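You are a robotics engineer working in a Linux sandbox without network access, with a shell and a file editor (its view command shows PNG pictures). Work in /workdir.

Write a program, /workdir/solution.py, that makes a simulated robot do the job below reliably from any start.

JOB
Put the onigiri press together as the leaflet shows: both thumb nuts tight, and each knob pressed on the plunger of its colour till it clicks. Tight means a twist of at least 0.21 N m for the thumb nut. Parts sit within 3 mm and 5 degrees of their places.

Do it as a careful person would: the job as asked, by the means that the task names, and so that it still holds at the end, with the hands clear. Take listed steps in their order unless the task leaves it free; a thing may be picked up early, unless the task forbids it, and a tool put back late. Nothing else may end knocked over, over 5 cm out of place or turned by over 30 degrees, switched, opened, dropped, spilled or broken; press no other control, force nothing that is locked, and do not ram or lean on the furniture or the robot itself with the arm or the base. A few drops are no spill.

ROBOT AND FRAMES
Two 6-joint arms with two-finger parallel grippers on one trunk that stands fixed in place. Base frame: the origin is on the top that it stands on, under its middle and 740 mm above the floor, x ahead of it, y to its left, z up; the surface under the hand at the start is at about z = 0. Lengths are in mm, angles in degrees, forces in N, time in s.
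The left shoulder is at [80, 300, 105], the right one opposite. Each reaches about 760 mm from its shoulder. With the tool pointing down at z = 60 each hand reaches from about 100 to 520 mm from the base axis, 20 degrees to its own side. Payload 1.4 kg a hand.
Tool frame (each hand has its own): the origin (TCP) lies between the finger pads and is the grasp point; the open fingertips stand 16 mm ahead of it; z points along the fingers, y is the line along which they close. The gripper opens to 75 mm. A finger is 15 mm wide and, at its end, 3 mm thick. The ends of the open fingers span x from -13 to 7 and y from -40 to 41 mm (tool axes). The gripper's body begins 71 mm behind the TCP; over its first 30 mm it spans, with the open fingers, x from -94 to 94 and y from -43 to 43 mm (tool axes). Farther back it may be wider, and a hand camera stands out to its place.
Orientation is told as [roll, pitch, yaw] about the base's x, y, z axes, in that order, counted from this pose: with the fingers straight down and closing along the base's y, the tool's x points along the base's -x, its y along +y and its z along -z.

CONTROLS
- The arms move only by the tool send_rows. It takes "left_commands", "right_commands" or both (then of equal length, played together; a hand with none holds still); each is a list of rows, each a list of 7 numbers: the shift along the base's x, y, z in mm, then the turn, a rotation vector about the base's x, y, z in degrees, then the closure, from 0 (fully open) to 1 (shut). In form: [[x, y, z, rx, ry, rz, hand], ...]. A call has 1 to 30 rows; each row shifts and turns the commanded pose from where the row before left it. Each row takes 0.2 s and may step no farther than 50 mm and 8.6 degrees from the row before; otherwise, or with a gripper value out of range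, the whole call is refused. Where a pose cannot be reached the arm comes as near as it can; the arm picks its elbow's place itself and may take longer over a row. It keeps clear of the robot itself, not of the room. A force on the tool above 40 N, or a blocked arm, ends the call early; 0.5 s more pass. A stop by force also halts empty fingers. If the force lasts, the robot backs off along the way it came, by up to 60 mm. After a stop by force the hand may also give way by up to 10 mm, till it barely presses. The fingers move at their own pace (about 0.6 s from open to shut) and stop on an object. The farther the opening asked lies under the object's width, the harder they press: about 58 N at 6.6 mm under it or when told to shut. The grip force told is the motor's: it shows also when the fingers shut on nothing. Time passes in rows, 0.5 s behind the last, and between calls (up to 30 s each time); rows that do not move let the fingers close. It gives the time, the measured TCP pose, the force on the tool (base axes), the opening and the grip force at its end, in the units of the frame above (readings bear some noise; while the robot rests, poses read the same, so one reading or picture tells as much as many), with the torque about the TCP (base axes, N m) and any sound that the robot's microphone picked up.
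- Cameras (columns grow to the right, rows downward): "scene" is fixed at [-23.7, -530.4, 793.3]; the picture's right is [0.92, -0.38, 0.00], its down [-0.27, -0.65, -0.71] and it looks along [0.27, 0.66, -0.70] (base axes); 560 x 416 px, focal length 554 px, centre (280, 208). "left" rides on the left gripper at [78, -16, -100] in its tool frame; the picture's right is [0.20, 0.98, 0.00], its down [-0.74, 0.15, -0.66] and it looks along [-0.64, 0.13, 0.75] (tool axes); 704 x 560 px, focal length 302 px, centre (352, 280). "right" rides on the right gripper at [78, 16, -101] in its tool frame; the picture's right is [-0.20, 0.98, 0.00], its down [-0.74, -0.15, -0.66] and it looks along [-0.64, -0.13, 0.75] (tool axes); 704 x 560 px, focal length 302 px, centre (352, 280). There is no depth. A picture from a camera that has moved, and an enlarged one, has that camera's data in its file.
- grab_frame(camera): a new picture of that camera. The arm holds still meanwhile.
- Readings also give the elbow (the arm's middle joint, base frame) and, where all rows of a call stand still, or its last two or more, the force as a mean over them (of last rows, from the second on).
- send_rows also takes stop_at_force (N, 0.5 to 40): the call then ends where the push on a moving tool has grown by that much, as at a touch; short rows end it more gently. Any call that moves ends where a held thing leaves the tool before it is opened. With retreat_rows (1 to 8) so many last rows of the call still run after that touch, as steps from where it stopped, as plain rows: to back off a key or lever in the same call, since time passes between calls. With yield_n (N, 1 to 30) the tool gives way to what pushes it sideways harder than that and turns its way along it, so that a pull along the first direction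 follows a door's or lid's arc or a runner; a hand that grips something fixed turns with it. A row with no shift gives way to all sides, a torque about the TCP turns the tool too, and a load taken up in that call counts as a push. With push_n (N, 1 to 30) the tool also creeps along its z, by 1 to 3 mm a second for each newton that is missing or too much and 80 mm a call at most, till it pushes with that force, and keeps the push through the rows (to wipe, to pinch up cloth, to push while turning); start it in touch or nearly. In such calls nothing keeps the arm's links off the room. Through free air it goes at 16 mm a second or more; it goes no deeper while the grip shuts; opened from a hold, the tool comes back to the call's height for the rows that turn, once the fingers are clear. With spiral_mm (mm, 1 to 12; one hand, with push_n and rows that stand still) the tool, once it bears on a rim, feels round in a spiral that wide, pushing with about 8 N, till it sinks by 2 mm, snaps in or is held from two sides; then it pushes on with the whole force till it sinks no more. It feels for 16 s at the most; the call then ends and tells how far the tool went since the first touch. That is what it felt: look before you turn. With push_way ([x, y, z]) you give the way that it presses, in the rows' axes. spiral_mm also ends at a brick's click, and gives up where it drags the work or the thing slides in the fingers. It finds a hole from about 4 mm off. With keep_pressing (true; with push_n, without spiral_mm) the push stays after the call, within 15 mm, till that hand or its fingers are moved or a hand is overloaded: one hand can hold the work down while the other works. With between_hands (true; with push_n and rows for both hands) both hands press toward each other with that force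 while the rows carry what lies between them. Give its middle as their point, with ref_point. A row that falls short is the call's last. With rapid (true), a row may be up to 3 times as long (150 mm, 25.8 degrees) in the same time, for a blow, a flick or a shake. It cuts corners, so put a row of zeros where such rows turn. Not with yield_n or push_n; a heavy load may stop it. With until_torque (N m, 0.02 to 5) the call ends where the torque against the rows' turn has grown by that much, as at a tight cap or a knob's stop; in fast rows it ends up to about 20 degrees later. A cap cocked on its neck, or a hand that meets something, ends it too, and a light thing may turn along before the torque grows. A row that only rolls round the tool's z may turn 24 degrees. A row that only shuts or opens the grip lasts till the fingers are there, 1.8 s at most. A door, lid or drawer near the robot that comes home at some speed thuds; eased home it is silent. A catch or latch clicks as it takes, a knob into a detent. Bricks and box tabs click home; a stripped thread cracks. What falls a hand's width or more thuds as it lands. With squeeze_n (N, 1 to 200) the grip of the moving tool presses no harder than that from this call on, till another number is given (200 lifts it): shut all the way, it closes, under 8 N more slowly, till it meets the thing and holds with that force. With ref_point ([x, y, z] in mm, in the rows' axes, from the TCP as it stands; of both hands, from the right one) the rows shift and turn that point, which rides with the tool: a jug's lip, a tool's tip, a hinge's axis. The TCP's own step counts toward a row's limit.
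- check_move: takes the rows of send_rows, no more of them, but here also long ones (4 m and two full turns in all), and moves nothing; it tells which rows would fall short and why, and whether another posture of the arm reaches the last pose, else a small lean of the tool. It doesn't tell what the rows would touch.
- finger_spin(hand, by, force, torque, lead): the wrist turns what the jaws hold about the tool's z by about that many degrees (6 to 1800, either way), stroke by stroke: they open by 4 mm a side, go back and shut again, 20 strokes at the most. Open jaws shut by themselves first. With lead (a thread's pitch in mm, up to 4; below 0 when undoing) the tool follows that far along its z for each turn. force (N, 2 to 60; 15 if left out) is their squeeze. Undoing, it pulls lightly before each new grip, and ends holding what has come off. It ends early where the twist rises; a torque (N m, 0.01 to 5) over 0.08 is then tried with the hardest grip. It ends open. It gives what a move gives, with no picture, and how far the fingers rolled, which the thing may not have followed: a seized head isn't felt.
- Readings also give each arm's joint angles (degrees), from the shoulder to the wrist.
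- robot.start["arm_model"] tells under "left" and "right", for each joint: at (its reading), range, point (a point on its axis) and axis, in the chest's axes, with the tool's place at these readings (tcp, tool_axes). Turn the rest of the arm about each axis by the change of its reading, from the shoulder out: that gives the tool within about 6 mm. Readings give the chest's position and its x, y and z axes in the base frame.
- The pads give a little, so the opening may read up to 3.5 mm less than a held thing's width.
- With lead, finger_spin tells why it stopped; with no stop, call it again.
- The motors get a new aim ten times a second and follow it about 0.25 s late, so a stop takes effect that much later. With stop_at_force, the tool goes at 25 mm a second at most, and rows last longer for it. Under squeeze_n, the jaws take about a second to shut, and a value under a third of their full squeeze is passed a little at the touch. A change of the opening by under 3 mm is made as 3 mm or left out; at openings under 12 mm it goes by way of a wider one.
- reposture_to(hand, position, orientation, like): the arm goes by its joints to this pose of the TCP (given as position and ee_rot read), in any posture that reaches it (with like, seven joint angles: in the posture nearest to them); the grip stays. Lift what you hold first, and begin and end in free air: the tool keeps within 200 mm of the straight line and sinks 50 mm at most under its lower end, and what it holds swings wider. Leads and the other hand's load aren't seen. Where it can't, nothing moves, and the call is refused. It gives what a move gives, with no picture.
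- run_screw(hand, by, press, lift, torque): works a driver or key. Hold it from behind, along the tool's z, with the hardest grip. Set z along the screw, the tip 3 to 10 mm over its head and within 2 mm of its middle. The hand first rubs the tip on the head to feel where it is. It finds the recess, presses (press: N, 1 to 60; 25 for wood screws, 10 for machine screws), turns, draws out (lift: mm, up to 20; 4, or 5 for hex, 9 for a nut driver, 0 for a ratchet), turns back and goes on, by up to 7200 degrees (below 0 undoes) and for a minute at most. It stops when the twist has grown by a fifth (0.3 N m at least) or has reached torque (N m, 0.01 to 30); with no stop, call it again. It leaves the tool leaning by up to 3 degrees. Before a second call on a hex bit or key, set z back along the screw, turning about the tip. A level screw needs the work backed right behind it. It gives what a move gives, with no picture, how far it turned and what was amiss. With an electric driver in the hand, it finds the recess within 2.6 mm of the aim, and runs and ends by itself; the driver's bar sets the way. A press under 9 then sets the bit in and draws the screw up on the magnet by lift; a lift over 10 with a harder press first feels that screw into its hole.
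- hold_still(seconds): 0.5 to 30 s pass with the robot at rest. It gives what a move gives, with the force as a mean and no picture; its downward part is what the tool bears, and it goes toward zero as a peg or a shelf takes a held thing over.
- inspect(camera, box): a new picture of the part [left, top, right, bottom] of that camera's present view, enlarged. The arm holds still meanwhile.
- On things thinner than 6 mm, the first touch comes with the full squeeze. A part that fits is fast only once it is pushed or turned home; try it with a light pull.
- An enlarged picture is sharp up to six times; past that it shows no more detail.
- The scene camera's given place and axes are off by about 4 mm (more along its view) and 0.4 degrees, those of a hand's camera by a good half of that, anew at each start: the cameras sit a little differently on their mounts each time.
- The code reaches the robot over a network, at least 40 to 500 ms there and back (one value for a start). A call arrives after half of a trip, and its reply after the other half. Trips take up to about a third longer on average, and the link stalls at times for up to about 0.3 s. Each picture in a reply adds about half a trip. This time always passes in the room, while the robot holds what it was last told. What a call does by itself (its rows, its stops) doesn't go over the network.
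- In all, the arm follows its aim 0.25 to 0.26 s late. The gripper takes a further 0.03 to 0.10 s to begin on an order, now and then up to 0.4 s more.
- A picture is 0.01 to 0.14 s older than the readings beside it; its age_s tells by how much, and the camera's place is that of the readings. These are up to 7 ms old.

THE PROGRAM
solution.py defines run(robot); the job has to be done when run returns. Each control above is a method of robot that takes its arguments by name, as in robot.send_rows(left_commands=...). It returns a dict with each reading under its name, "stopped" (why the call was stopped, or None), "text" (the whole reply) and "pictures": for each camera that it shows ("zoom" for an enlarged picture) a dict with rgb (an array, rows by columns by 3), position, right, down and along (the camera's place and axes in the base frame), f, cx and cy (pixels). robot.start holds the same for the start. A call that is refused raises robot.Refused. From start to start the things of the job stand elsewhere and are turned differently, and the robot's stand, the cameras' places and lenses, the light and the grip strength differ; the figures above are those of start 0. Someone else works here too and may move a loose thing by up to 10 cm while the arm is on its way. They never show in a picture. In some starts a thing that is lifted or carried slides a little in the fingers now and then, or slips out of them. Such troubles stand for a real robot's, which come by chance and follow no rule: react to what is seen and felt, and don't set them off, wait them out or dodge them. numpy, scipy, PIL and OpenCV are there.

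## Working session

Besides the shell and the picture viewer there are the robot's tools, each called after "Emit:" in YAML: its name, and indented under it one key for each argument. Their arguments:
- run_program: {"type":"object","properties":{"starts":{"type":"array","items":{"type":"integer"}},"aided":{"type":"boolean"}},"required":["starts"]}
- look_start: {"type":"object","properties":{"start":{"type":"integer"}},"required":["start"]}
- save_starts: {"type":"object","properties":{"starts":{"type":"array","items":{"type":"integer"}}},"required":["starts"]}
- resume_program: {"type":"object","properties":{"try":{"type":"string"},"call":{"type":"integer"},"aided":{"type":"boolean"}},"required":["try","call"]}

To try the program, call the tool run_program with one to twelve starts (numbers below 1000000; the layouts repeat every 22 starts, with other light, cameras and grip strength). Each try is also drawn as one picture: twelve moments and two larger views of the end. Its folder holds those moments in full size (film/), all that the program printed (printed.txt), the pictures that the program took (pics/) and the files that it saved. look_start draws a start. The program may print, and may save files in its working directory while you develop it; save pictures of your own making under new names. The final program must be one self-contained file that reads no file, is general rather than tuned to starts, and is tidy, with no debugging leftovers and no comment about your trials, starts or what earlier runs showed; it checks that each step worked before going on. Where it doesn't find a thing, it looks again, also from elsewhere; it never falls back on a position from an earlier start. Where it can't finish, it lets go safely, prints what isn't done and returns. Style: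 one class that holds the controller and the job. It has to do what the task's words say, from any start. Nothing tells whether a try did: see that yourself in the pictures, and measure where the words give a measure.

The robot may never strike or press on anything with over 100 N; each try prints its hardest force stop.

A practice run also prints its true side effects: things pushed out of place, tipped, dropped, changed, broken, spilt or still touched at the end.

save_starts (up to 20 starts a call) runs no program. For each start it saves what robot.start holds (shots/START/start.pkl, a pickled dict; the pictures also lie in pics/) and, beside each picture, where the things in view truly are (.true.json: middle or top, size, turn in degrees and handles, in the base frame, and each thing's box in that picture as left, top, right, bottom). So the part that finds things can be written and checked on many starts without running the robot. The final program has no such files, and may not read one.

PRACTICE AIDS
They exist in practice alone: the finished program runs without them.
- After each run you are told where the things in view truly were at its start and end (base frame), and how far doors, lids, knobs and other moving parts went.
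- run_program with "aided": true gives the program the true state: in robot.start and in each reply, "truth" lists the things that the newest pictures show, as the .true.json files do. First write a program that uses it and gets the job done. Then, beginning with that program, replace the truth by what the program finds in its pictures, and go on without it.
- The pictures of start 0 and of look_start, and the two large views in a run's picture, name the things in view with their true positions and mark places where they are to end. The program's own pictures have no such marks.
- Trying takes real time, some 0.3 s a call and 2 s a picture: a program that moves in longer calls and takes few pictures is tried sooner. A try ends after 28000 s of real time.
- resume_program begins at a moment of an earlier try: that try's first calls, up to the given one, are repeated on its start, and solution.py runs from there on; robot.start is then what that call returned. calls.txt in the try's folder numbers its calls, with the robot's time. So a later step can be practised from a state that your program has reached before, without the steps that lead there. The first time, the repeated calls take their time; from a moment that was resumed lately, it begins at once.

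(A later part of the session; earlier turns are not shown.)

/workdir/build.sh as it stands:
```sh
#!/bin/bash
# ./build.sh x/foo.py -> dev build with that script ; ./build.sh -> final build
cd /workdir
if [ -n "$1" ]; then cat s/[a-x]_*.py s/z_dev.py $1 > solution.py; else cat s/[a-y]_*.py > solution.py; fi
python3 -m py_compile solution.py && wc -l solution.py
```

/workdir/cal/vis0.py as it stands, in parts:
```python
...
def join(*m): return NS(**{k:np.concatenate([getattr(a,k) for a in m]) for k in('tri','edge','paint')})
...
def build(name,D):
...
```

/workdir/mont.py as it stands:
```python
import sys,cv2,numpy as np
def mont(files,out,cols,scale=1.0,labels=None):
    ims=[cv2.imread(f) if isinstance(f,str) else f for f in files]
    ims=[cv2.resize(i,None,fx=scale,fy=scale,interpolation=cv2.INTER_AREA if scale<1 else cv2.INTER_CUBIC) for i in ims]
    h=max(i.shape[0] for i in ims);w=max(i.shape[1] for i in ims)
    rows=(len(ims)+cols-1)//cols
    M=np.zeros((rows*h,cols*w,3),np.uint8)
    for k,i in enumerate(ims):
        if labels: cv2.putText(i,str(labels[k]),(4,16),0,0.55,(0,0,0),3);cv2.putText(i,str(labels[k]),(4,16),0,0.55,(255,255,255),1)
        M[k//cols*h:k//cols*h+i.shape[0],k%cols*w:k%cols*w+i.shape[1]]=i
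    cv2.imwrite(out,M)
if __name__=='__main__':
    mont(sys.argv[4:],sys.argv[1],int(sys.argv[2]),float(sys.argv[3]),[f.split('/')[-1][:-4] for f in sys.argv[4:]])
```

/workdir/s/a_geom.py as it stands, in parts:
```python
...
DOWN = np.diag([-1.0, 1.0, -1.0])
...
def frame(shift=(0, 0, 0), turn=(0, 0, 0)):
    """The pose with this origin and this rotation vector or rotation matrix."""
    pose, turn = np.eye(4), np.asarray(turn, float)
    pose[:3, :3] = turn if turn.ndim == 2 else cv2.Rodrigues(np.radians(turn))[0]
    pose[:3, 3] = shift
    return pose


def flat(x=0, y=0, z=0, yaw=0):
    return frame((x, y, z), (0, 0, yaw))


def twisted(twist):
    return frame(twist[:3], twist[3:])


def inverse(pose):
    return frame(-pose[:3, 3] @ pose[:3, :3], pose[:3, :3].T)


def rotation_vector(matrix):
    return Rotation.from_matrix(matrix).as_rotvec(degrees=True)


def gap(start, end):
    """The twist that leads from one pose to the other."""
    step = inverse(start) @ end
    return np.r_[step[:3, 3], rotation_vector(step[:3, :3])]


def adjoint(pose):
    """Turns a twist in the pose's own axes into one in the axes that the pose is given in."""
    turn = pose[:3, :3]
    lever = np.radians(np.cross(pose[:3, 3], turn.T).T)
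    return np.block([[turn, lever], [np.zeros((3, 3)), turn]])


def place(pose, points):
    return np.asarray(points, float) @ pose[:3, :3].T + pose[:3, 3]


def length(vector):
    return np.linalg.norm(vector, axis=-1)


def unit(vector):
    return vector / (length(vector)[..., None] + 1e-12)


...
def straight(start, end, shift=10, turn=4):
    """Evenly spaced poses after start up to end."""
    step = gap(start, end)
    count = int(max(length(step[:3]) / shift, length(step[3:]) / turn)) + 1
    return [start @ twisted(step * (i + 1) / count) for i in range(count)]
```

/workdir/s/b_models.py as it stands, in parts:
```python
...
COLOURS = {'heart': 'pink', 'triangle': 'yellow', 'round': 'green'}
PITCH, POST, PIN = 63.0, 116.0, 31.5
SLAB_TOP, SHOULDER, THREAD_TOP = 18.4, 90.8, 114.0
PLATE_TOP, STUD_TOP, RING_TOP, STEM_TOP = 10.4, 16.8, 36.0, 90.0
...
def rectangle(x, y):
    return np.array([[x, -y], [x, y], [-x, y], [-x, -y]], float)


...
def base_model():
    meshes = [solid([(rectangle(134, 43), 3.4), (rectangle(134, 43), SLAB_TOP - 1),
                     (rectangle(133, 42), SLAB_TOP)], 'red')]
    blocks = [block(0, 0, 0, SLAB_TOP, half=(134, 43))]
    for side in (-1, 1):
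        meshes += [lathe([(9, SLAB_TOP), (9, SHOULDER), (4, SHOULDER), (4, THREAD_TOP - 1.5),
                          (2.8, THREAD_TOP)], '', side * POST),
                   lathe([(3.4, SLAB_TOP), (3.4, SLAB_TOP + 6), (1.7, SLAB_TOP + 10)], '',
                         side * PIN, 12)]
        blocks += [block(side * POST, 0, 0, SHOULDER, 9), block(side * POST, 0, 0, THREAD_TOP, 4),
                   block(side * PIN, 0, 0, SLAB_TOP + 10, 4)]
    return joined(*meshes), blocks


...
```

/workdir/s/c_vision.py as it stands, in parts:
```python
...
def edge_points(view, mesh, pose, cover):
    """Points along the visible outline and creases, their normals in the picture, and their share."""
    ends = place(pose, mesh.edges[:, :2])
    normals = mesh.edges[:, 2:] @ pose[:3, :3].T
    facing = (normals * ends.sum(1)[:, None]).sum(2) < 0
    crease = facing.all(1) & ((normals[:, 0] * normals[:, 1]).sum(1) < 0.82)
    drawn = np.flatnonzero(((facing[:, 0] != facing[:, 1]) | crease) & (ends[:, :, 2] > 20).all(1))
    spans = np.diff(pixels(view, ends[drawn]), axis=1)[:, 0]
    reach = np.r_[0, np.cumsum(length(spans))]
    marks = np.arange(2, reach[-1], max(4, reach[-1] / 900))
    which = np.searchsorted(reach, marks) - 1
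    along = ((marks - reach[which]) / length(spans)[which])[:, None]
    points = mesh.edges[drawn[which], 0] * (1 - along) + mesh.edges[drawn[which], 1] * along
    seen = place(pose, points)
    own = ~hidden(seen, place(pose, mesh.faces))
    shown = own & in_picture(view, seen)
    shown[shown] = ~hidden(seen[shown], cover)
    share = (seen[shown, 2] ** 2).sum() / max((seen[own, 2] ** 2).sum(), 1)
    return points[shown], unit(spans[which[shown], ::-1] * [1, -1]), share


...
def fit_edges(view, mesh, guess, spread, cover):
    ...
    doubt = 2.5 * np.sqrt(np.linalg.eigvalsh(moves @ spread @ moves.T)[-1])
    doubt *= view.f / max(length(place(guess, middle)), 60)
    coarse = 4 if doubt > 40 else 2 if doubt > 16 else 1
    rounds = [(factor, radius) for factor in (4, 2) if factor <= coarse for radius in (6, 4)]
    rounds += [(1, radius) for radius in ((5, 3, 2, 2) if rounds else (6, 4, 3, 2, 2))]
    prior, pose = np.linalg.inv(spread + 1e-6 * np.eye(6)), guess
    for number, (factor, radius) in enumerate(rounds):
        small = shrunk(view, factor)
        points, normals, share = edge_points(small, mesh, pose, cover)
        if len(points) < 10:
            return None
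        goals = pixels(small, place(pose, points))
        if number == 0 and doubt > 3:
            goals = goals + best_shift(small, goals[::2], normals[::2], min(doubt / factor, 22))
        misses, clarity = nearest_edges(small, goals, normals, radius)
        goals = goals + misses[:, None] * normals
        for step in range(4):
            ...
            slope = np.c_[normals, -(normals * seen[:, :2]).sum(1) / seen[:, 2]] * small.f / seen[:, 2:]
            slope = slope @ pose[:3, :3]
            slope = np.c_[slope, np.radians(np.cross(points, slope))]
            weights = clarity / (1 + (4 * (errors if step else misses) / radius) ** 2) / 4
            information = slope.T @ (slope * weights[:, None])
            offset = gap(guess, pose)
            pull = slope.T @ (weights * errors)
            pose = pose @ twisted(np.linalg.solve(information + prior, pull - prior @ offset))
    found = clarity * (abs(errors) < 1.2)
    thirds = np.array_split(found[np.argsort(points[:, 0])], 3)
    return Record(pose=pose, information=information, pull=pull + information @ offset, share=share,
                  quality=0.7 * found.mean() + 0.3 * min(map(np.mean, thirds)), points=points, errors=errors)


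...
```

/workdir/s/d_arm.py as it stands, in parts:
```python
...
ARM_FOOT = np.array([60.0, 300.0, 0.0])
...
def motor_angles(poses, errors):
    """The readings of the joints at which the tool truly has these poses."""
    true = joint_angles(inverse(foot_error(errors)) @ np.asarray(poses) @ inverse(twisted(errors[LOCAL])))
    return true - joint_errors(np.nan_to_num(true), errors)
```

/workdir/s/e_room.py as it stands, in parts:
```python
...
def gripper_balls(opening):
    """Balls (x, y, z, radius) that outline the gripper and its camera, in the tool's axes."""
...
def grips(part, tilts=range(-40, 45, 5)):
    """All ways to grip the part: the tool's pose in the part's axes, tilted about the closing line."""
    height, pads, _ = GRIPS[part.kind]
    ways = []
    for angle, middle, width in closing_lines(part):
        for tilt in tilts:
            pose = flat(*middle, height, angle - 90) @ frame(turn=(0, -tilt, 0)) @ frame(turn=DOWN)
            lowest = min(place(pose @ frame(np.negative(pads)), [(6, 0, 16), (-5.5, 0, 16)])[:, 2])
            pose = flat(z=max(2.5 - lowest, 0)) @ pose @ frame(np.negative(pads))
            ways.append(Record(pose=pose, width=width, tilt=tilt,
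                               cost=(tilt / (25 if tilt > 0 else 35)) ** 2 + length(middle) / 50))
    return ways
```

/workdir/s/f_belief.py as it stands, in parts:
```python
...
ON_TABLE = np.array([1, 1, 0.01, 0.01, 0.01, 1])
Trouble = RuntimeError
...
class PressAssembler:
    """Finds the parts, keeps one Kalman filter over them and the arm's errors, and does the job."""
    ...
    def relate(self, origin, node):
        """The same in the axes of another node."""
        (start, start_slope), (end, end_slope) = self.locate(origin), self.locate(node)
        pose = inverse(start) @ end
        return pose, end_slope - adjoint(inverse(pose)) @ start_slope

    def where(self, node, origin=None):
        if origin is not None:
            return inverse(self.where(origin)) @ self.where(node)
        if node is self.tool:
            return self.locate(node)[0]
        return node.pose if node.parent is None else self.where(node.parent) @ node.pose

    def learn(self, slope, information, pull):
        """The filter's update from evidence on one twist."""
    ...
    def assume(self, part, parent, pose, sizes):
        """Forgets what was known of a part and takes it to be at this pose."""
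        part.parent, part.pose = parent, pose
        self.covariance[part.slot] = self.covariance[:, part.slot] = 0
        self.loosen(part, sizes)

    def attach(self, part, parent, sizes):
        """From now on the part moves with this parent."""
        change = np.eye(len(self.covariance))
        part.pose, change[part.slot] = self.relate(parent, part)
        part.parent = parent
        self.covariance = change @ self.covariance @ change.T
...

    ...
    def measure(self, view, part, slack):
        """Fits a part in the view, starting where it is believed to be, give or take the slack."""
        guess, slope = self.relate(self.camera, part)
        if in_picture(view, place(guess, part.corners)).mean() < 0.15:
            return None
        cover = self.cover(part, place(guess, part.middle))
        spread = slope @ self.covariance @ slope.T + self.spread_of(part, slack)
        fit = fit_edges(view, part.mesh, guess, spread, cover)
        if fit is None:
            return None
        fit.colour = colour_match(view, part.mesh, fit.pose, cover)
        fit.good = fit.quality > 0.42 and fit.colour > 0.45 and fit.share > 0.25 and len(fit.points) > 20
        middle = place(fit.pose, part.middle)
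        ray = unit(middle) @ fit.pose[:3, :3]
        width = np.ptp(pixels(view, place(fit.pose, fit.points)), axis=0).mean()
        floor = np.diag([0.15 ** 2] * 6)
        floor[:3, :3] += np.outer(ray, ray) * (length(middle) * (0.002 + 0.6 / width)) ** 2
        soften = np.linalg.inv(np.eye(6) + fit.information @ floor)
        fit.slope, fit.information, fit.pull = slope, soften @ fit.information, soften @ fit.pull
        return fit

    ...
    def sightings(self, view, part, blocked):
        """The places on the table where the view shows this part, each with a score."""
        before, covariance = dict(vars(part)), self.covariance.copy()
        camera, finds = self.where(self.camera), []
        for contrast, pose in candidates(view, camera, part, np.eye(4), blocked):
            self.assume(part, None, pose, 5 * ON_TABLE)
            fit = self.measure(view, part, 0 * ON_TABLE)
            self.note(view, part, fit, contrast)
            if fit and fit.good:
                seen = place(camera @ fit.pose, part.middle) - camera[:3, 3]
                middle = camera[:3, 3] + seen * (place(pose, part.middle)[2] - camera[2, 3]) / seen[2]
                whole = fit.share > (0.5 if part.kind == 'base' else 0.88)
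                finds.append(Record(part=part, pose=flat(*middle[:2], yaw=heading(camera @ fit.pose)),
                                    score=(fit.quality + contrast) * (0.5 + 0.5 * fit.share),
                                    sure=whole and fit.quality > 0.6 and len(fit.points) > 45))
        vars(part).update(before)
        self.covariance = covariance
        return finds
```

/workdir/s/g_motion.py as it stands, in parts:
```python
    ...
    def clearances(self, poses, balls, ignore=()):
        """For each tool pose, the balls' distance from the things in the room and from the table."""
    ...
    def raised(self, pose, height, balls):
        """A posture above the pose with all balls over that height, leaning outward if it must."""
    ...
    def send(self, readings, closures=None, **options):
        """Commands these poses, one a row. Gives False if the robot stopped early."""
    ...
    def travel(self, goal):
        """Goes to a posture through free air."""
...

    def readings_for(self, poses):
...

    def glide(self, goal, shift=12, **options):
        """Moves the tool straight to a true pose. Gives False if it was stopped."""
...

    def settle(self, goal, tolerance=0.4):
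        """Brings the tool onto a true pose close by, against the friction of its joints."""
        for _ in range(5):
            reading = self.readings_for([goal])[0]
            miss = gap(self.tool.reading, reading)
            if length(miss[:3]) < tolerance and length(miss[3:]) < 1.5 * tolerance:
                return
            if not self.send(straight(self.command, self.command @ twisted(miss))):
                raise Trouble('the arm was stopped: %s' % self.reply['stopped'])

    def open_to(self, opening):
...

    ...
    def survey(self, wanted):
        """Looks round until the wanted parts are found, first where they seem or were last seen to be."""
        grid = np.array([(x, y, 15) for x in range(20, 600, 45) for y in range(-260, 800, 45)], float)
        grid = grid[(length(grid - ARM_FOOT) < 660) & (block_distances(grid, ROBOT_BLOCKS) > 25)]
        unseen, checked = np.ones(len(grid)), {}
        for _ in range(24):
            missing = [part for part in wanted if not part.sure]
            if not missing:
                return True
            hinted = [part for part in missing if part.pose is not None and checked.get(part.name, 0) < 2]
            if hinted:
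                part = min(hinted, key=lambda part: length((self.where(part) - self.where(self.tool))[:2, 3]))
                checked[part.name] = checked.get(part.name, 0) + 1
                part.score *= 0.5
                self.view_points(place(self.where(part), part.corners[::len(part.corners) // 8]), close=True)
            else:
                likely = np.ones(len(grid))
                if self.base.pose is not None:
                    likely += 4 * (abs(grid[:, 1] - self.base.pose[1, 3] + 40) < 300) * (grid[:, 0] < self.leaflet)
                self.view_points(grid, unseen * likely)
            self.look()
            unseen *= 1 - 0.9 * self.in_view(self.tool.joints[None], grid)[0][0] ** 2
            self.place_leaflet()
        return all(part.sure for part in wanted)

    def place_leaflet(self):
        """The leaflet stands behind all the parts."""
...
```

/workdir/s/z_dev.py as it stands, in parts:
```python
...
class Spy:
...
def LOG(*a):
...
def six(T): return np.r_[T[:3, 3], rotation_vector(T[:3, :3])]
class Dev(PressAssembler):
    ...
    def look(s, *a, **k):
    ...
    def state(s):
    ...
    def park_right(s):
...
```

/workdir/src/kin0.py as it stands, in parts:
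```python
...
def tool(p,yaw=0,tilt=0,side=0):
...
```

View /workdir/v/a.png

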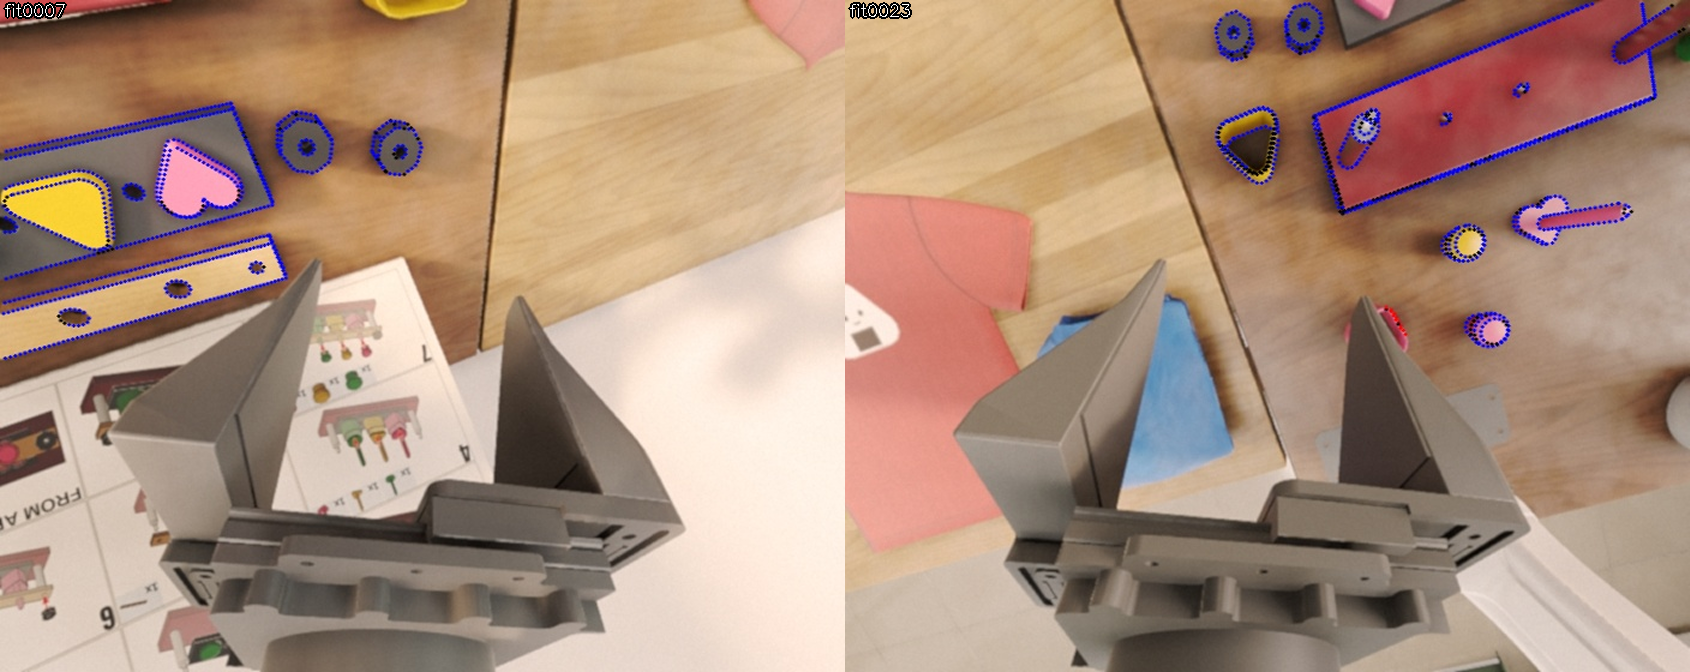

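```bash
cd /workdir && python3 - <<'E'
s=open('s/c_vision.py').read()
s=s.replace('''"""Points along the visible outline and creases, their normals in the picture, and their share."""''','''"""Points along the visible edges, their normals in the picture, which are mere creases, and their share."""''')
s=s.replace("return points[shown], unit(spans[which[shown], ::-1] * [1, -1]), share","return points[shown], unit(spans[which[shown], ::-1] * [1, -1]), crease[drawn[which[shown]]], share")
s=s.replace("points, normals, share = edge_points","points, normals, creases, share = edge_points")
s=s.replace('''    found = clarity * (abs(errors) < 1.2)
    thirds = np.array_split(found[np.argsort(points[:, 0])], 3)
''','''    found, counts = np.sqrt(clarity) * (abs(errors) < 1.2), np.where(creases, 0.35, 1)
    thirds = [np.average(found[third], weights=counts[third])
              for third in np.array_split(np.argsort(points[:, 0]), 3)]
''')
s=s.replace("quality=0.7 * found.mean() + 0.3 * min(map(np.mean, thirds))","quality=0.7 * np.mean(thirds) + 0.3 * min(thirds)")
open('s/c_vision.py','w').write(s)
s=open('s/f_belief.py').read()
s=s.replace("fit.quality > 0.42 and","fit.quality > 0.5 and").replace("fit.quality > 0.6 and len(fit.points) > 45","fit.quality > 0.66 and len(fit.points) > 45")
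open('s/f_belief.py','w').write(s)
s=open('s/g_motion.py').read()
s=s.replace('''            self.look()
            unseen *=''','''            self.look()
            if hinted and not part.sure:
                self.look(part)
            unseen *=''')
s=s.replace("def settle(self, goal, tolerance=0.4):","def settle(self, goal, tolerance=0.5):").replace("self.command @ twisted(miss))):","self.command @ twisted(0.8 * miss))):")
open('s/g_motion.py','w').write(s)
s=open('s/e_room.py').read()
s=s.replace('''            pose = flat(*middle, height, angle - 90) @ frame(turn=(0, -tilt, 0)) @ frame(turn=DOWN)
''','''            jaws = flat(*middle, height, angle - 90)
            pose = jaws @ frame(turn=(0, -tilt, 0)) @ frame(turn=DOWN)
''').replace("Record(pose=pose, width=width, tilt=tilt,","Record(pose=pose, jaws=jaws, width=width, tilt=tilt,")
open('s/e_room.py','w').write(s)
E
cat > s/h_handle.py <<'E'
    # ------------------------------------------------------------ picking and placing

    def strain(self, poses):
        """A cost for each true tool pose that grows toward the joints' limits; infinite beyond."""
        margins = self.margins(motor_angles(poses, self.errors))
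        return np.where(margins > 1.5, np.exp(-np.maximum(margins, 0) / 5), np.inf)

    def backed_off(self, poses, part):
        """The tool poses drawn back along the fingers, till these stand clear over the part."""
        poses = np.array(poses)
        top = place(self.where(part), part.corners)[:, 2].max()
        tips = poses[..., 2, 3] + 16 * poses[..., 2, 2]
        poses[..., :3, 3] += poses[..., :3, 2] * ((top + 14 - tips) / np.minimum(poses[..., 2, 2], -0.5))[..., None]
        return poses

    def choose_grip(self, part, goals, rise):
        """The easiest grip that takes the part and lowers it by rise onto one of the goal poses."""
        ways, goals = grips(part), np.array(goals)
        holds = np.array([way.pose for way in ways])
        picks = self.where(part) @ holds
        hovers = self.backed_off(picks, part)
        puts = goals[:, None] @ holds
        costs = (np.array([way.cost for way in ways]) + self.strain(picks) + self.strain(hovers)
                 + self.strain(flat(z=8) @ picks))
        rolls = motor_angles(np.r_[picks, puts.reshape(-1, 4, 4)], self.errors)[:, 5].reshape(-1, len(ways))
        costs = costs + sum(self.strain(flat(z=z) @ puts.reshape(-1, 4, 4)) for z in (0, rise)).reshape(-1, len(ways))
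        costs = costs + np.nan_to_num(abs(rolls[0]) + abs(rolls[1:])) / 400
        best, pick_room = None, {}
        for count, flat_index in enumerate(np.argsort(costs, axis=None)):
            goal, i = divmod(flat_index, len(ways))
            if not np.isfinite(costs[goal, i]) or count > 600 or (best and costs[goal, i] > best.cost):
                break
            way = ways[i]
            if i not in pick_room:
                pick_room[i] = max((self.room_along(hovers[i], picks[i], opening, part) + gain, opening)
                                   for opening, gain in ((min(way.width + 24, 75), 2), (way.width + 12, 0)))
            room, opening = pick_room[i]
            if room > 4:
                room = min(room, self.room_along(flat(z=rise) @ puts[goal, i], puts[goal, i], way.width + 8, part) + 2)
            cost = costs[goal, i] + max(12 - room, 0) / 5
            if room > 4 and (best is None or cost < best.cost):
                best = Record(way=way, goal=goal, opening=opening, cost=cost)
        return best

    def room_along(self, start, end, opening, part):
        """How far the empty gripper stays from all things but this part on a straight move."""
        poses, balls = [start] + straight(start, end, 15), gripper_balls(opening)
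        room, _ = self.clearances(poses, balls, [part])
        return min(room.min(), self.clearances([end], balls[balls[:, 3] > 0])[1][0])

    def pick(self, part, goals, rise):
        """Finds the part and grips it so that it can go to one of the poses that goals() gives."""
        for _ in range(6):
            if not self.survey([part]):
                raise Trouble('the %s is not to be found' % part.name)
            plan, planned_at = self.choose_grip(part, goals(), rise), self.where(part)
            if plan is None:
                return None

            def in_place():
                shift = gap(planned_at, self.where(part))
                return part.sure and length(shift[:3]) < 6 and (length(shift[3:]) < 8 or not part.period)

            def grip_pose():
                return self.where(part) @ plan.way.pose

            self.closure = 1 - plan.opening / 75.5
            above = self.raised(self.backed_off(grip_pose(), part), 105, self.balls(plan.opening))
            if above is not None:
                self.travel(above)
                self.look()
            if not in_place():
                continue
            self.travel(motor_angles([self.backed_off(grip_pose(), part)], self.errors)[0])
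            if part.name not in self.look(part):
                part.sure = False
            if not in_place() or self.room_along(self.where(self.tool), grip_pose(), plan.opening, part) < 1:
                continue
            if self.glide(grip_pose()):
                self.settle(grip_pose(), 0.9)
                if self.grip(part, plan.way):
                    return plan
            self.open_to(plan.opening)
            self.glide(self.backed_off(self.where(self.tool), part))
            part.sure = False
        raise Trouble('the %s could not be gripped' % part.name)

    def grip(self, part, way):
        """Shuts the fingers on the part, which squares it between the pads."""
        self.send([self.command] * 3, [1] * 3)
        if abs(self.reply['left_opening'] - way.width + 1) > 4:
            return False
        self.attach(part, self.tool, (0.4, 3, 0.4, 2, 0.7, 3))
        squared = part.kind in ('plate', 'bar', 'nut') or length(way.jaws[:2, 3]) > 1
        axes = adjoint(inverse(way.jaws))
        information = axes.T @ np.diag([0, 16, 0, 6, 0, 6 * squared]) @ axes
        slope = self.relate(self.tool, part)[1]
        self.learn(slope, information, information @ gap(part.pose, inverse(way.pose)))
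        self.width = self.reply['left_opening']
        return True

    def holding(self):
        return abs(self.reply['left_opening'] - self.width) < 3

    def lift(self, height):
        """Raises the tool straight up by the height, or as far as it can go."""
        start = self.where(self.tool)
        poses = [flat(z=z) @ start for z in np.arange(1, height + 1)]
        reach = np.cumprod(self.margins(motor_angles(poses, self.errors)) > 0.7).sum()
        if reach:
            self.glide(poses[reach - 1], 8)

    def line_up(self, part, target, height, beside, tolerance=0.6):
        """Holds the part this high over the pose that target() gives, by pictures of both."""
        def goal():
            return flat(z=height) @ target() @ inverse(part.pose)

        for _ in range(5):
            self.settle(goal(), tolerance)
            fits = self.look(part, *beside)
            miss = gap(flat(z=height) @ target(), self.where(part))
            self.said('line_up', part.name, height, miss, 'hand', six(part.pose))
            if not self.holding():
                return False
            if length(miss[:2]) < 1.3 * tolerance and length(miss[3:]) < 2 * tolerance:
                return True
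        return True

    def lower(self, part, target, press=1.0):
        """Lowers the part onto the target pose, and gives how far above that it came to rest."""
        goal = self.readings_for([flat(z=-press) @ target() @ inverse(part.pose)])[0]
        goal = frame((self.command - self.tool.reading)[:3, 3] * [1, 1, 0]) @ goal
        self.send(straight(self.command, goal, 4), stop_at_force=14)
        miss = gap(target(), self.where(part))
        self.said('lowered', miss, self.reply['left_contact_force'], self.reply['stopped'], gap(self.tool.reading, self.command))
        return miss[2]

    def release(self, part, parent):
        """Opens the fingers a little and draws them back."""
        self.attach(part, parent, (0.7, 0.7, 0.7, 1, 1, 1.5))
        self.open_to(min(self.width + 11, 75))
        self.lift(max(place(self.where(part), part.corners)[:, 2].max() + 28 - self.where(self.tool)[2, 3], 10))

    def said(self, *words):
        pass

    def fit_part(self, part, seat, entry, beside):
        """Takes a part to the pose that seat() gives; entry is how far it slides down into it."""
        turns = np.arange(0, 360, part.period or 15)
        plan = self.pick(part, lambda: [seat() @ flat(yaw=turn) for turn in turns], entry + 12)
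        if plan is None:
            raise Trouble('no grip for the %s' % part.name)
        self.said('plan', part.name, plan.way.tilt, plan.opening, plan.cost, 'width', self.width, plan.way.width)

        def target():
            return seat() @ flat(yaw=turns[plan.goal])

        self.lift(25)
        self.look(part)
        self.travel(motor_angles([flat(z=entry + 10) @ target() @ inverse(part.pose)], self.errors)[0])
        self.look()
        self.line_up(part, target, entry + 3, beside)
        self.lower(part, target)
        self.release(part, self.base)
        self.look(part, *beside)
        self.said('placed', part.name, gap(target(), self.where(part)))

    def stud(self, shape):
        return self.where(self.plate) @ flat(PITCH * (list(COLOURS).index(shape) - 1))

    def press_axes(self):
        """The base's pose with x toward the robot's right, where the round mould belongs."""
        pose = self.where(self.base)
        return pose if pose[1, 0] < 0 else pose @ flat(yaw=180)

E
cat >> s/z_dev.py <<'E'
    def said(s, *w): LOG(*[round(float(x), 2) if isinstance(x, (float, np.floating)) else x for x in w])
    def checkpoint(s, name):
        LOG('CHECKPOINT', name, 'call', SPY[0].n)
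        pickle.dump((SPY[0].n, {k: v for k, v in vars(s).items() if k not in ('robot', 'notes', 'view')}), open(name + '.pkl', 'wb'))
    @classmethod
    def restore(cls, robot, path):
        s = cls.__new__(cls); SPY.append(Spy(robot)); SPY[0].n, d = pickle.load(open('/workdir/runs/' + path + '.pkl', 'rb'))
        vars(s).update(d); s.robot = SPY[0]; s.notes = []; return s
E
cat > x/t2.py <<'E'
def run(robot):
    a = Dev(robot)
    try:
        a.park_right()
        a.glide(flat(z=25) @ a.where(a.tool))
        a.look()
        LOG('survey', a.survey(list(a.parts.values())), len(a.visited), 'cpu', time.process_time())
        a.checkpoint('survey')
        P = a.parts
        a.fit_part(a.plate, lambda: a.press_axes() @ flat(z=SLAB_TOP), 10, [])
        a.checkpoint('plate')
        for s in ('triangle', 'heart', 'round'):
            a.fit_part(P[s + ' ring'], lambda: a.stud(s) @ flat(z=PLATE_TOP), 6.5, [a.plate])
        a.checkpoint('rings')
        for s in ('triangle', 'heart', 'round'):
            r = P[s + ' ring']
            a.fit_part(P[s + ' plunger'], lambda: a.where(r) @ flat(z=STUD_TOP - PLATE_TOP), 29.6, [r])
        a.checkpoint('plungers')
        a.fit_part(a.bar, lambda: a.press_axes() @ flat(z=SHOULDER), 34.5, [])
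        a.checkpoint('bar')
        a.state()
    except Exception:
        LOG(traceback.format_exc())
E
./build.sh x/t2.py
```

```text
1413 solution.py
```

Emit:
run_program:
  starts: [5]

```text
start 5: the program ran to its end; ended at 86 s after 63 calls; force stops 0; side effects: none; picture: runs/013_start5/film.png
truly, at the start (base frame, mm): onigiri press base middle [364.0, 183.0, 57.0], turned -90.0 degrees; mould plate middle [465.0, 170.0, 9.0], turned -88.0 degrees; heart ring middle [187.0, 376.0, 18.0], turned 123.0 degrees; heart plunger middle [105.0, 135.0, 45.0], turned 74.0 degrees; triangle ring middle [101.0, 58.0, 18.0], turned 153.0 degrees; triangle plunger middle [253.0, 5.0, 45.0], turned -172.0 degrees; round ring middle [212.0, 185.0, 18.0], turned -95.0 degrees; round plunger middle [186.0, -77.0, 45.0], turned -74.0 degrees; guide bar middle [534.0, 145.0, 6.0], turned -89.0 degrees; pink knob middle [266.0, 109.0, 15.0], turned 69.0 degrees; yellow knob middle [375.0, 359.0, 15.0], turned -156.0 degrees; green knob middle [229.0, 274.0, 15.0], turned 94.0 degrees; thumb nut middle [509.0, 396.0, 9.0], turned -7.0 degrees; thumb nut middle [519.0, 315.0, 9.0], turned 105.0 degrees; green divider middle [320.0, -275.0, 25.0], turned -90.0 degrees; green divider middle [320.0, -235.0, 25.0], turned -90.0 degrees
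truly, at the end (base frame, mm): onigiri press base middle [364.0, 183.0, 57.0], turned -90.0 degrees; mould plate middle [364.0, 182.0, 29.0], turned -90.0 degrees; heart ring middle [187.0, 376.0, 18.0], turned 123.0 degrees; heart plunger middle [105.0, 135.0, 45.0], turned 74.0 degrees; triangle ring middle [362.0, 179.0, 49.0], turned 150.0 degrees; triangle plunger middle [253.0, 5.0, 45.0], turned -172.0 degrees; round ring middle [212.0, 185.0, 18.0], turned -95.0 degrees; round plunger middle [186.0, -77.0, 45.0], turned -74.0 degrees; guide bar middle [534.0, 145.0, 6.0], turned -89.0 degrees; pink knob middle [266.0, 109.0, 15.0], turned 69.0 degrees; yellow knob middle [375.0, 359.0, 15.0], turned -156.0 degrees; green knob middle [229.0, 274.0, 15.0], turned 94.0 degrees; thumb nut middle [509.0, 396.0, 9.0], turned -7.0 degrees; thumb nut middle [519.0, 315.0, 9.0], turned 105.0 degrees; pink band middle [240.0, -390.0, 50.0], turned -90.0 degrees; bento box middle [370.0, -425.0, 23.0], turned -90.0 degrees
```

```bash
cd /workdir; sed -n '/survey/,$p' runs/013_start5/log.txt | cut -c1-260
```

```text
[14 t26] survey True 5 cpu 9.038776166
[14 t26] CHECKPOINT survey call 14
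[16 t32]   look x1.0 0.2s bas q0.85 v0.6; moupla q0.90 v1.0; guibar q0.92 v1.0; pinkno q0.81 v1.0; triplu q0.93 v1.0; rouplu q0.94 v0.5
[18 t34]   look x1.4 0.2s moupla q0.88 v1.0; guibar q0.87 v0.4
[23 t40] plan mould plate 0 68.0 1.86 width 55.5 56.0
[25 t42]   look x1.3 0.1s guibar q0.93 v0.3; moupla q0.84 v0.6
[27 t45]   look x1.0 0.2s guibar q0.93 v0.5; pinkno q0.84 v0.9; rourin q0.70 v0.6; moupla q0.89 v0.6
[32 t49]   look x1.3 0.2s guibar q0.91 v0.5; pinkno q0.77 v0.6; moupla q0.87 v0.6
[32 t49] line_up mould plate 13 [ 0.56  0.24 -0.52 -0.1  -0.11 -0.28] hand [  0.17  -0.19  17.9    0.02 179.95  -0.09]
[33 t52] lowered [-0.23 -0.13  1.24 -0.03 -0.14 -0.11] [-0.6, -0.1, 1.1] None [ 0.59  0.51  2.28  0.01  0.17 -0.11]
[36 t54]   look x1.4 0.2s bas q0.64 v0.3; moupla q0.89 v0.9; guibar q0.90 v0.4; pinkno q0.71 v0.6
[36 t54] placed mould plate [ 0.12 -0.    1.65 -0.09 -0.02 -0.3 ]
[36 t54] CHECKPOINT plate call 36
[38 t59]   look x1.0 0.2s bas q0.77 v0.3; moupla q0.91 v0.3; heaplu q0.84 v1.0; tririn q0.70 v1.0; triplu q0.83 v0.7; rourin q0.89 v1.0; grekno q0.88 v0.8; firthunut q0.64 v1.0
[40 t60]   look x3.3 0.1s tririn q0.80 v1.0
[43 t65] plan triangle ring -5 73.14 1.23 width 48.2 49.14
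[45 t66]   look x3.0 0.1s tririn q0.62 v0.8
[47 t71]   look x1.0 0.2s bas q0.79 v0.7; moupla q0.91 v0.7; pinkno q0.78 v1.0; yelkno q0.71 v0.4; firthunut q0.68 v1.0; secthunut q0.61 v0.7; tririn q0.71 v0.8
[53 t76]   look x1.6 0.2s bas q0.74 v0.5; moupla q0.90 v0.7; pinkno q0.74 v0.3; firthunut q0.57 v0.7; tririn q0.52 v0.8
[53 t76] line_up triangle ring 9.5 [ 1.41 -0.17  0.26  0.19 -0.39  0.09] hand [ -5.25   3.9   30.18  87.78 152.05   4.25]
[59 t81]   look x1.6 0.2s bas q0.73 v0.5; moupla q0.91 v0.7; pinkno q0.77 v0.3; firthunut q0.55 v0.6; tririn q0.68 v0.8
[59 t81] line_up triangle ring 9.5 [-0.28  0.37 -0.8   0.26 -0.    0.01] hand [ -5.26   3.9   30.22  87.78 152.04   4.25]
[60 t82] lowered [-0.51  0.18  1.59  0.06 -0.06 -0.08] [-1.8, 0.2, -0.4] None [ 0.43  0.46  2.63  0.09  0.03 -0.07]
[63 t86]   look x1.8 0.2s bas q0.74 v0.5; moupla q0.87 v0.8; pinkno q0.75 v0.4; tririn q0.82 v0.9; firthunut! q0.50 v0.4
[63 t86] placed triangle ring [-0.26  0.79  1.02  0.04 -0.38 -0.08]
[63 t86] Traceback (most recent call last):
  File "solution.py", line 1403, in run
    a.fit_part(P[s + ' ring'], lambda: a.stud(s) @ flat(z=PLATE_TOP), 6.5, [a.plate])
    ~~~~~~~~~~^^^^^^^^^^^^^^^^^^^^^^^^^^^^^^^^^^^^^^^^^^^^^^^^^^^^^^^^^^^^^^^^^^^^^^^
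  File "solution.py", line 1311, in fit_part
    raise Trouble('no grip for the %s' % part.name)
RuntimeError: no grip for the heart ring
```

```bash
cd /workdir && python3 mont.py v/a.png 3 .8 runs/013_start5/fit00{18,32,36,40,53,63}.jpg; cat > cal/off.py <<'E'
import os;os.environ['OMP_NUM_THREADS']='1';os.environ['OPENBLAS_NUM_THREADS']='1'
import sys,pickle,glob,time,json
exec(compile(''.join(open(f).read() for f in sorted(glob.glob('/workdir/s/[a-x]_*.py'))),'/tmp/off_src.py','exec'))
open('/tmp/off_src.py','w').write(''.join(open(f).read() for f in sorted(glob.glob('/workdir/s/[a-x]_*.py'))))
np.set_printoptions(precision=2, suppress=True, linewidth=200)
def six(T): return np.r_[T[:3, 3], rotation_vector(T[:3, :3])]
def tpose(t):
    T=flat(*t['centre'][:2],0,t['yaw']);n=t['name']
    return T@flat(0,-4.3 if 'triangle' in n else .8 if 'heart' in n else 0)
def restore(path):
    s=PressAssembler.__new__(PressAssembler);vars(s).update(pickle.load(open('/workdir/runs/'+path+'.pkl','rb'))[1]);return s
FILL={7:[('green knob',250,420)],3:[('thumb nut',300,430)],20:[('thumb nut',330,350)]}
def layout(k):
    a=PressAssembler(Record(start=pickle.load(open(f'/workdir/shots/{k}/start.pkl','rb'))))
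    th=json.load(open(f'/workdir/shots/{k}/pics/000_right.true.json'))['things']+[dict(name=n,centre=[x,y,0],yaw=0) for n,x,y in FILL.get(k,[])]
    for t in th:
        for p in a.parts.values():
            if p.pose is None and (t['name'].split()[-2:]==p.name.split()[-2:] or p.kind=='base' and 'press base' in t['name']):
                a.assume(p,None,tpose(t),ON_TABLE);p.sure=True;break
    a.place_leaflet();return a
E
cat > cal/p1.py <<'E'
from off import *
for k in map(int,sys.argv[1:]):
    a=layout(k);P=a.parts;out=[];t0=time.time();Z=20
    steps=[(a.plate,lambda:a.press_axes()@flat(z=Z),10)]
    steps+=[(P[s+' ring'],lambda s=s:a.stud(s)@flat(z=PLATE_TOP),6.5) for s in('triangle','heart','round')]
    steps+=[(P[s+' plunger'],lambda s=s:a.stud(s)@flat(z=STUD_TOP),29.6) for s in('triangle','heart','round')]
    steps+=[(a.bar,lambda:a.press_axes()@flat(z=SHOULDER),36)]
    steps+=[(P[n+' thumb nut'],lambda x=x:a.press_axes()@flat(x,0,102),12) for n,x in(('first',-POST),('second',POST))]
    steps+=[(P[COLOURS[s]+' knob'],lambda s=s:a.stud(s)@flat(z=STUD_TOP+75),15) for s in COLOURS]
    for p,seat,e in steps:
        goals=[seat()@flat(yaw=t) for t in np.arange(0,360,p.period or 15)]
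        pl=a.choose_grip(p,goals,e+12);n=''.join(w[:2] for w in p.name.split())
        out.append(f'{n}:{pl.way.tilt}/{pl.cost:.0f}' if pl else f'**{n}@r{length((p.pose[:3,3]-ARM_FOOT)[:2]):.0f}**')
        a.assume(p,None,goals[pl.goal if pl else 0],ON_TABLE)
    print(k,f'{time.time()-t0:.0f}s',*out,flush=True)
E
python3 cal/p1.py $(seq 0 10) > /tmp/a & python3 cal/p1.py $(seq 11 21) > /tmp/b; wait; cat /tmp/a /tmp/b
```

```text
0 3s mopl:0/2 trri:0/0 **heri@r130** rori:20/1 trpl:10/0 hepl:5/0 ropl:15/1 guba:-15/2 fithnu:5/2 sethnu:10/2 pikn:10/0 yekn:10/0 grkn:10/0
1 6s mopl:0/1 trri:35/3 heri:-20/3 rori:25/1 trpl:15/0 hepl:0/1 ropl:15/0 guba:10/2 fithnu:0/2 sethnu:5/2 pikn:10/0 yekn:-15/2 grkn:-15/1
2 6s mopl:0/1 trri:0/0 **heri@r313** rori:15/0 trpl:5/0 hepl:15/0 ropl:10/0 guba:10/2 fithnu:5/2 sethnu:5/2 pikn:10/0 yekn:10/0 grkn:10/0
3 5s mopl:0/2 trri:0/0 heri:0/2 rori:0/0 trpl:5/0 hepl:5/0 ropl:10/0 guba:5/1 fithnu:5/2 sethnu:-5/2 pikn:10/0 yekn:10/0 **grkn@r85**
4 7s mopl:0/2 trri:0/0 heri:-5/3 rori:-5/0 trpl:30/2 hepl:15/1 ropl:15/0 guba:-15/2 fithnu:5/2 sethnu:10/2 pikn:10/0 yekn:10/0 **grkn@r84**
5 5s mopl:0/2 trri:0/0 **heri@r147** rori:0/0 trpl:10/0 hepl:0/1 ropl:10/0 guba:-15/2 fithnu:10/2 sethnu:10/2 pikn:10/0 yekn:5/1 grkn:10/0
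6 5s mopl:0/2 trri:0/0 heri:5/2 rori:0/0 trpl:15/0 hepl:5/0 ropl:5/0 guba:-10/3 fithnu:10/2 sethnu:5/2 pikn:10/0 yekn:10/0 grkn:10/0
7 6s mopl:0/2 trri:0/0 heri:5/1 rori:0/0 trpl:5/0 hepl:10/1 ropl:15/0 guba:-10/3 fithnu:5/2 sethnu:-10/2 pikn:15/1 yekn:10/0 grkn:10/0
8 6s mopl:5/2 **trri@r101** heri:20/2 rori:15/0 trpl:10/0 hepl:20/1 ropl:10/0 guba:20/2 fithnu:5/2 sethnu:15/2 pikn:10/0 yekn:10/0 grkn:15/0
9 6s mopl:0/2 trri:15/1 heri:10/1 rori:-5/0 trpl:5/0 hepl:10/0 ropl:25/1 guba:-15/3 fithnu:5/2 sethnu:10/2 pikn:10/0 yekn:10/0 grkn:10/0
10 6s mopl:0/2 trri:0/0 heri:-5/2 rori:25/1 trpl:-10/1 hepl:-10/1 ropl:10/0 guba:-15/3 fithnu:5/2 sethnu:10/2 pikn:10/0 yekn:-10/1 grkn:10/0
11 3s mopl:5/2 trri:0/0 heri:15/2 rori:0/0 trpl:10/1 hepl:10/0 ropl:10/0 guba:-20/3 fithnu:15/2 sethnu:15/2 pikn:15/1 yekn:15/0 grkn:25/1
12 4s mopl:0/2 trri:0/0 heri:5/2 rori:0/0 trpl:5/0 hepl:10/0 ropl:5/0 guba:-15/3 fithnu:20/2 sethnu:5/2 pikn:10/0 yekn:10/0 grkn:10/0
13 5s mopl:0/2 trri:5/0 **heri@r174** rori:0/0 trpl:-5/1 hepl:10/0 ropl:5/0 guba:-10/3 fithnu:5/2 sethnu:10/2 pikn:-15/1 yekn:10/0 grkn:10/0
14 6s mopl:-5/2 trri:0/0 heri:5/1 rori:-5/0 trpl:5/0 hepl:-10/1 ropl:15/0 guba:25/2 fithnu:10/2 sethnu:10/2 pikn:10/0 yekn:-15/2 grkn:10/0
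15 4s mopl:0/2 trri:-5/0 heri:5/1 rori:0/0 trpl:15/1 hepl:0/1 ropl:5/0 guba:-10/3 fithnu:5/2 sethnu:10/2 pikn:10/0 yekn:10/0 grkn:10/1
16 5s mopl:10/3 trri:0/0 heri:20/2 rori:0/0 trpl:15/0 hepl:5/0 ropl:10/0 guba:-15/3 fithnu:5/2 **sethnu@r81** pikn:10/0 yekn:10/0 grkn:10/0
17 6s mopl:0/2 trri:0/0 heri:5/2 rori:0/0 trpl:5/0 hepl:10/0 ropl:20/1 guba:-10/3 fithnu:5/2 sethnu:5/2 pikn:10/0 yekn:-10/1 grkn:15/0
18 5s mopl:0/2 trri:0/0 **heri@r113** rori:0/0 trpl:5/0 hepl:5/0 ropl:10/0 guba:-10/3 fithnu:5/2 sethnu:10/2 pikn:10/0 yekn:10/0 grkn:10/0
19 6s mopl:5/2 trri:-25/2 heri:15/2 rori:5/0 trpl:10/0 hepl:5/0 ropl:15/0 guba:-15/3 fithnu:5/2 sethnu:10/2 pikn:10/0 yekn:10/0 grkn:10/0
20 6s mopl:5/2 trri:0/0 **heri@r114** rori:5/0 trpl:30/1 hepl:5/1 ropl:20/1 guba:-15/3 fithnu:5/2 sethnu:10/2 pikn:10/0 yekn:10/0 grkn:10/0
21 4s mopl:5/2 trri:0/0 heri:10/2 rori:0/0 trpl:10/0 hepl:15/1 ropl:-10/2 guba:-20/3 fithnu:15/2 sethnu:5/2 pikn:15/0 yekn:25/1 grkn:15/1
```

View /workdir/v/a.png

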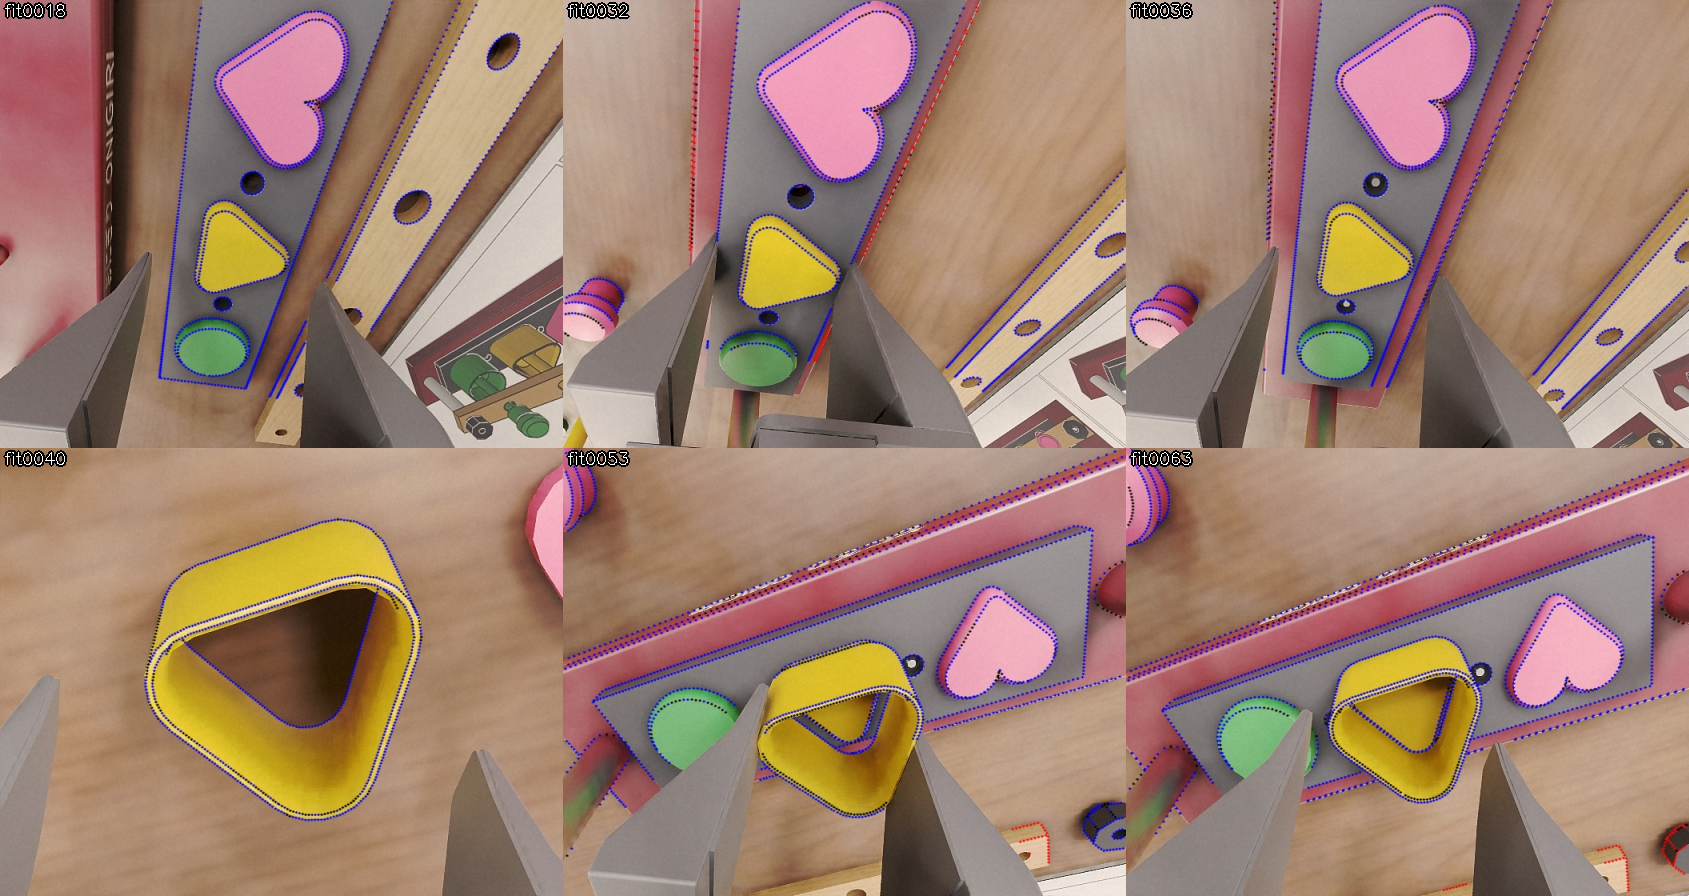

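```bash
cd /workdir && python3 - <<'E'
s=open('s/b_models.py').read()
s=s.replace("SLAB_TOP, SHOULDER, THREAD_TOP = 18.4,","SLAB_TOP, SHOULDER, THREAD_TOP = 20.0,")
s=s.replace("(rectangle(134, 43), SLAB_TOP - 1),\n                     (rectangle(133, 42), SLAB_TOP)]","(rectangle(134, 43), SLAB_TOP - 1.6),\n                     (rectangle(132.4, 41.4), SLAB_TOP)]")
s=s.replace("(3.4, SLAB_TOP + 6), (1.7, SLAB_TOP + 10)","(3.4, SLAB_TOP + 5), (1.7, SLAB_TOP + 9)")
open('s/b_models.py','w').write(s)
s=open('s/h_handle.py').read()
s=s.replace('''        best, pick_room = None, {}
        for count, flat_index in enumerate(np.argsort(costs, axis=None)):
            goal, i = divmod(flat_index, len(ways))
            if not np.isfinite(costs[goal, i]) or count > 600 or (best and costs[goal, i] > best.cost):
''','''        best, pick_room = None, {}
        for flat_index in np.argsort(costs, axis=None):
            goal, i = divmod(flat_index, len(ways))
            if not np.isfinite(costs[goal, i]) or (best and costs[goal, i] > best.cost):
''')
s=s.replace('''            if room > 4:
                room = min''','''            if room > 4 and (best is None or costs[goal, i] + max(12 - room, 0) / 5 < best.cost):
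                room = min''')
open('s/h_handle.py','w').write(s)
E
sed -i "s/for s in('triangle','heart','round')/for s in('heart','triangle','round')/" cal/p1.py; sed -i "s/for s in ('triangle', 'heart', 'round')/for s in ('heart', 'triangle', 'round')/; s/flat(z=SHOULDER), 34.5/flat(z=SHOULDER), 36/" x/t2.py
python3 cal/p1.py $(seq 0 10) > /tmp/a & python3 cal/p1.py $(seq 11 21) > /tmp/b; wait; cat /tmp/a /tmp/b | awk '{printf "%s %s", $1,$2; for(i=3;i<=NF;i++){split($i,a,"/"); if($i ~ /\*/ || a[2]>3) printf " %s",$i}; printf "; "}'; ./build.sh x/t2.py
```

```text
0 4s; 1 7s **trri@r269**; 2 6s **heri@r313**; 3 6s **grkn@r85**; 4 7s; 5 5s; 6 4s; 7 5s; 8 5s; 9 5s; 10 6s; 11 4s; 12 3s; 13 5s **heri@r174**; 14 8s; 15 5s; 16 5s **sethnu@r81**; 17 5s; 18 5s **heri@r113**; 19 6s; 20 5s **heri@r114**; 21 4s; 1413 solution.py
```

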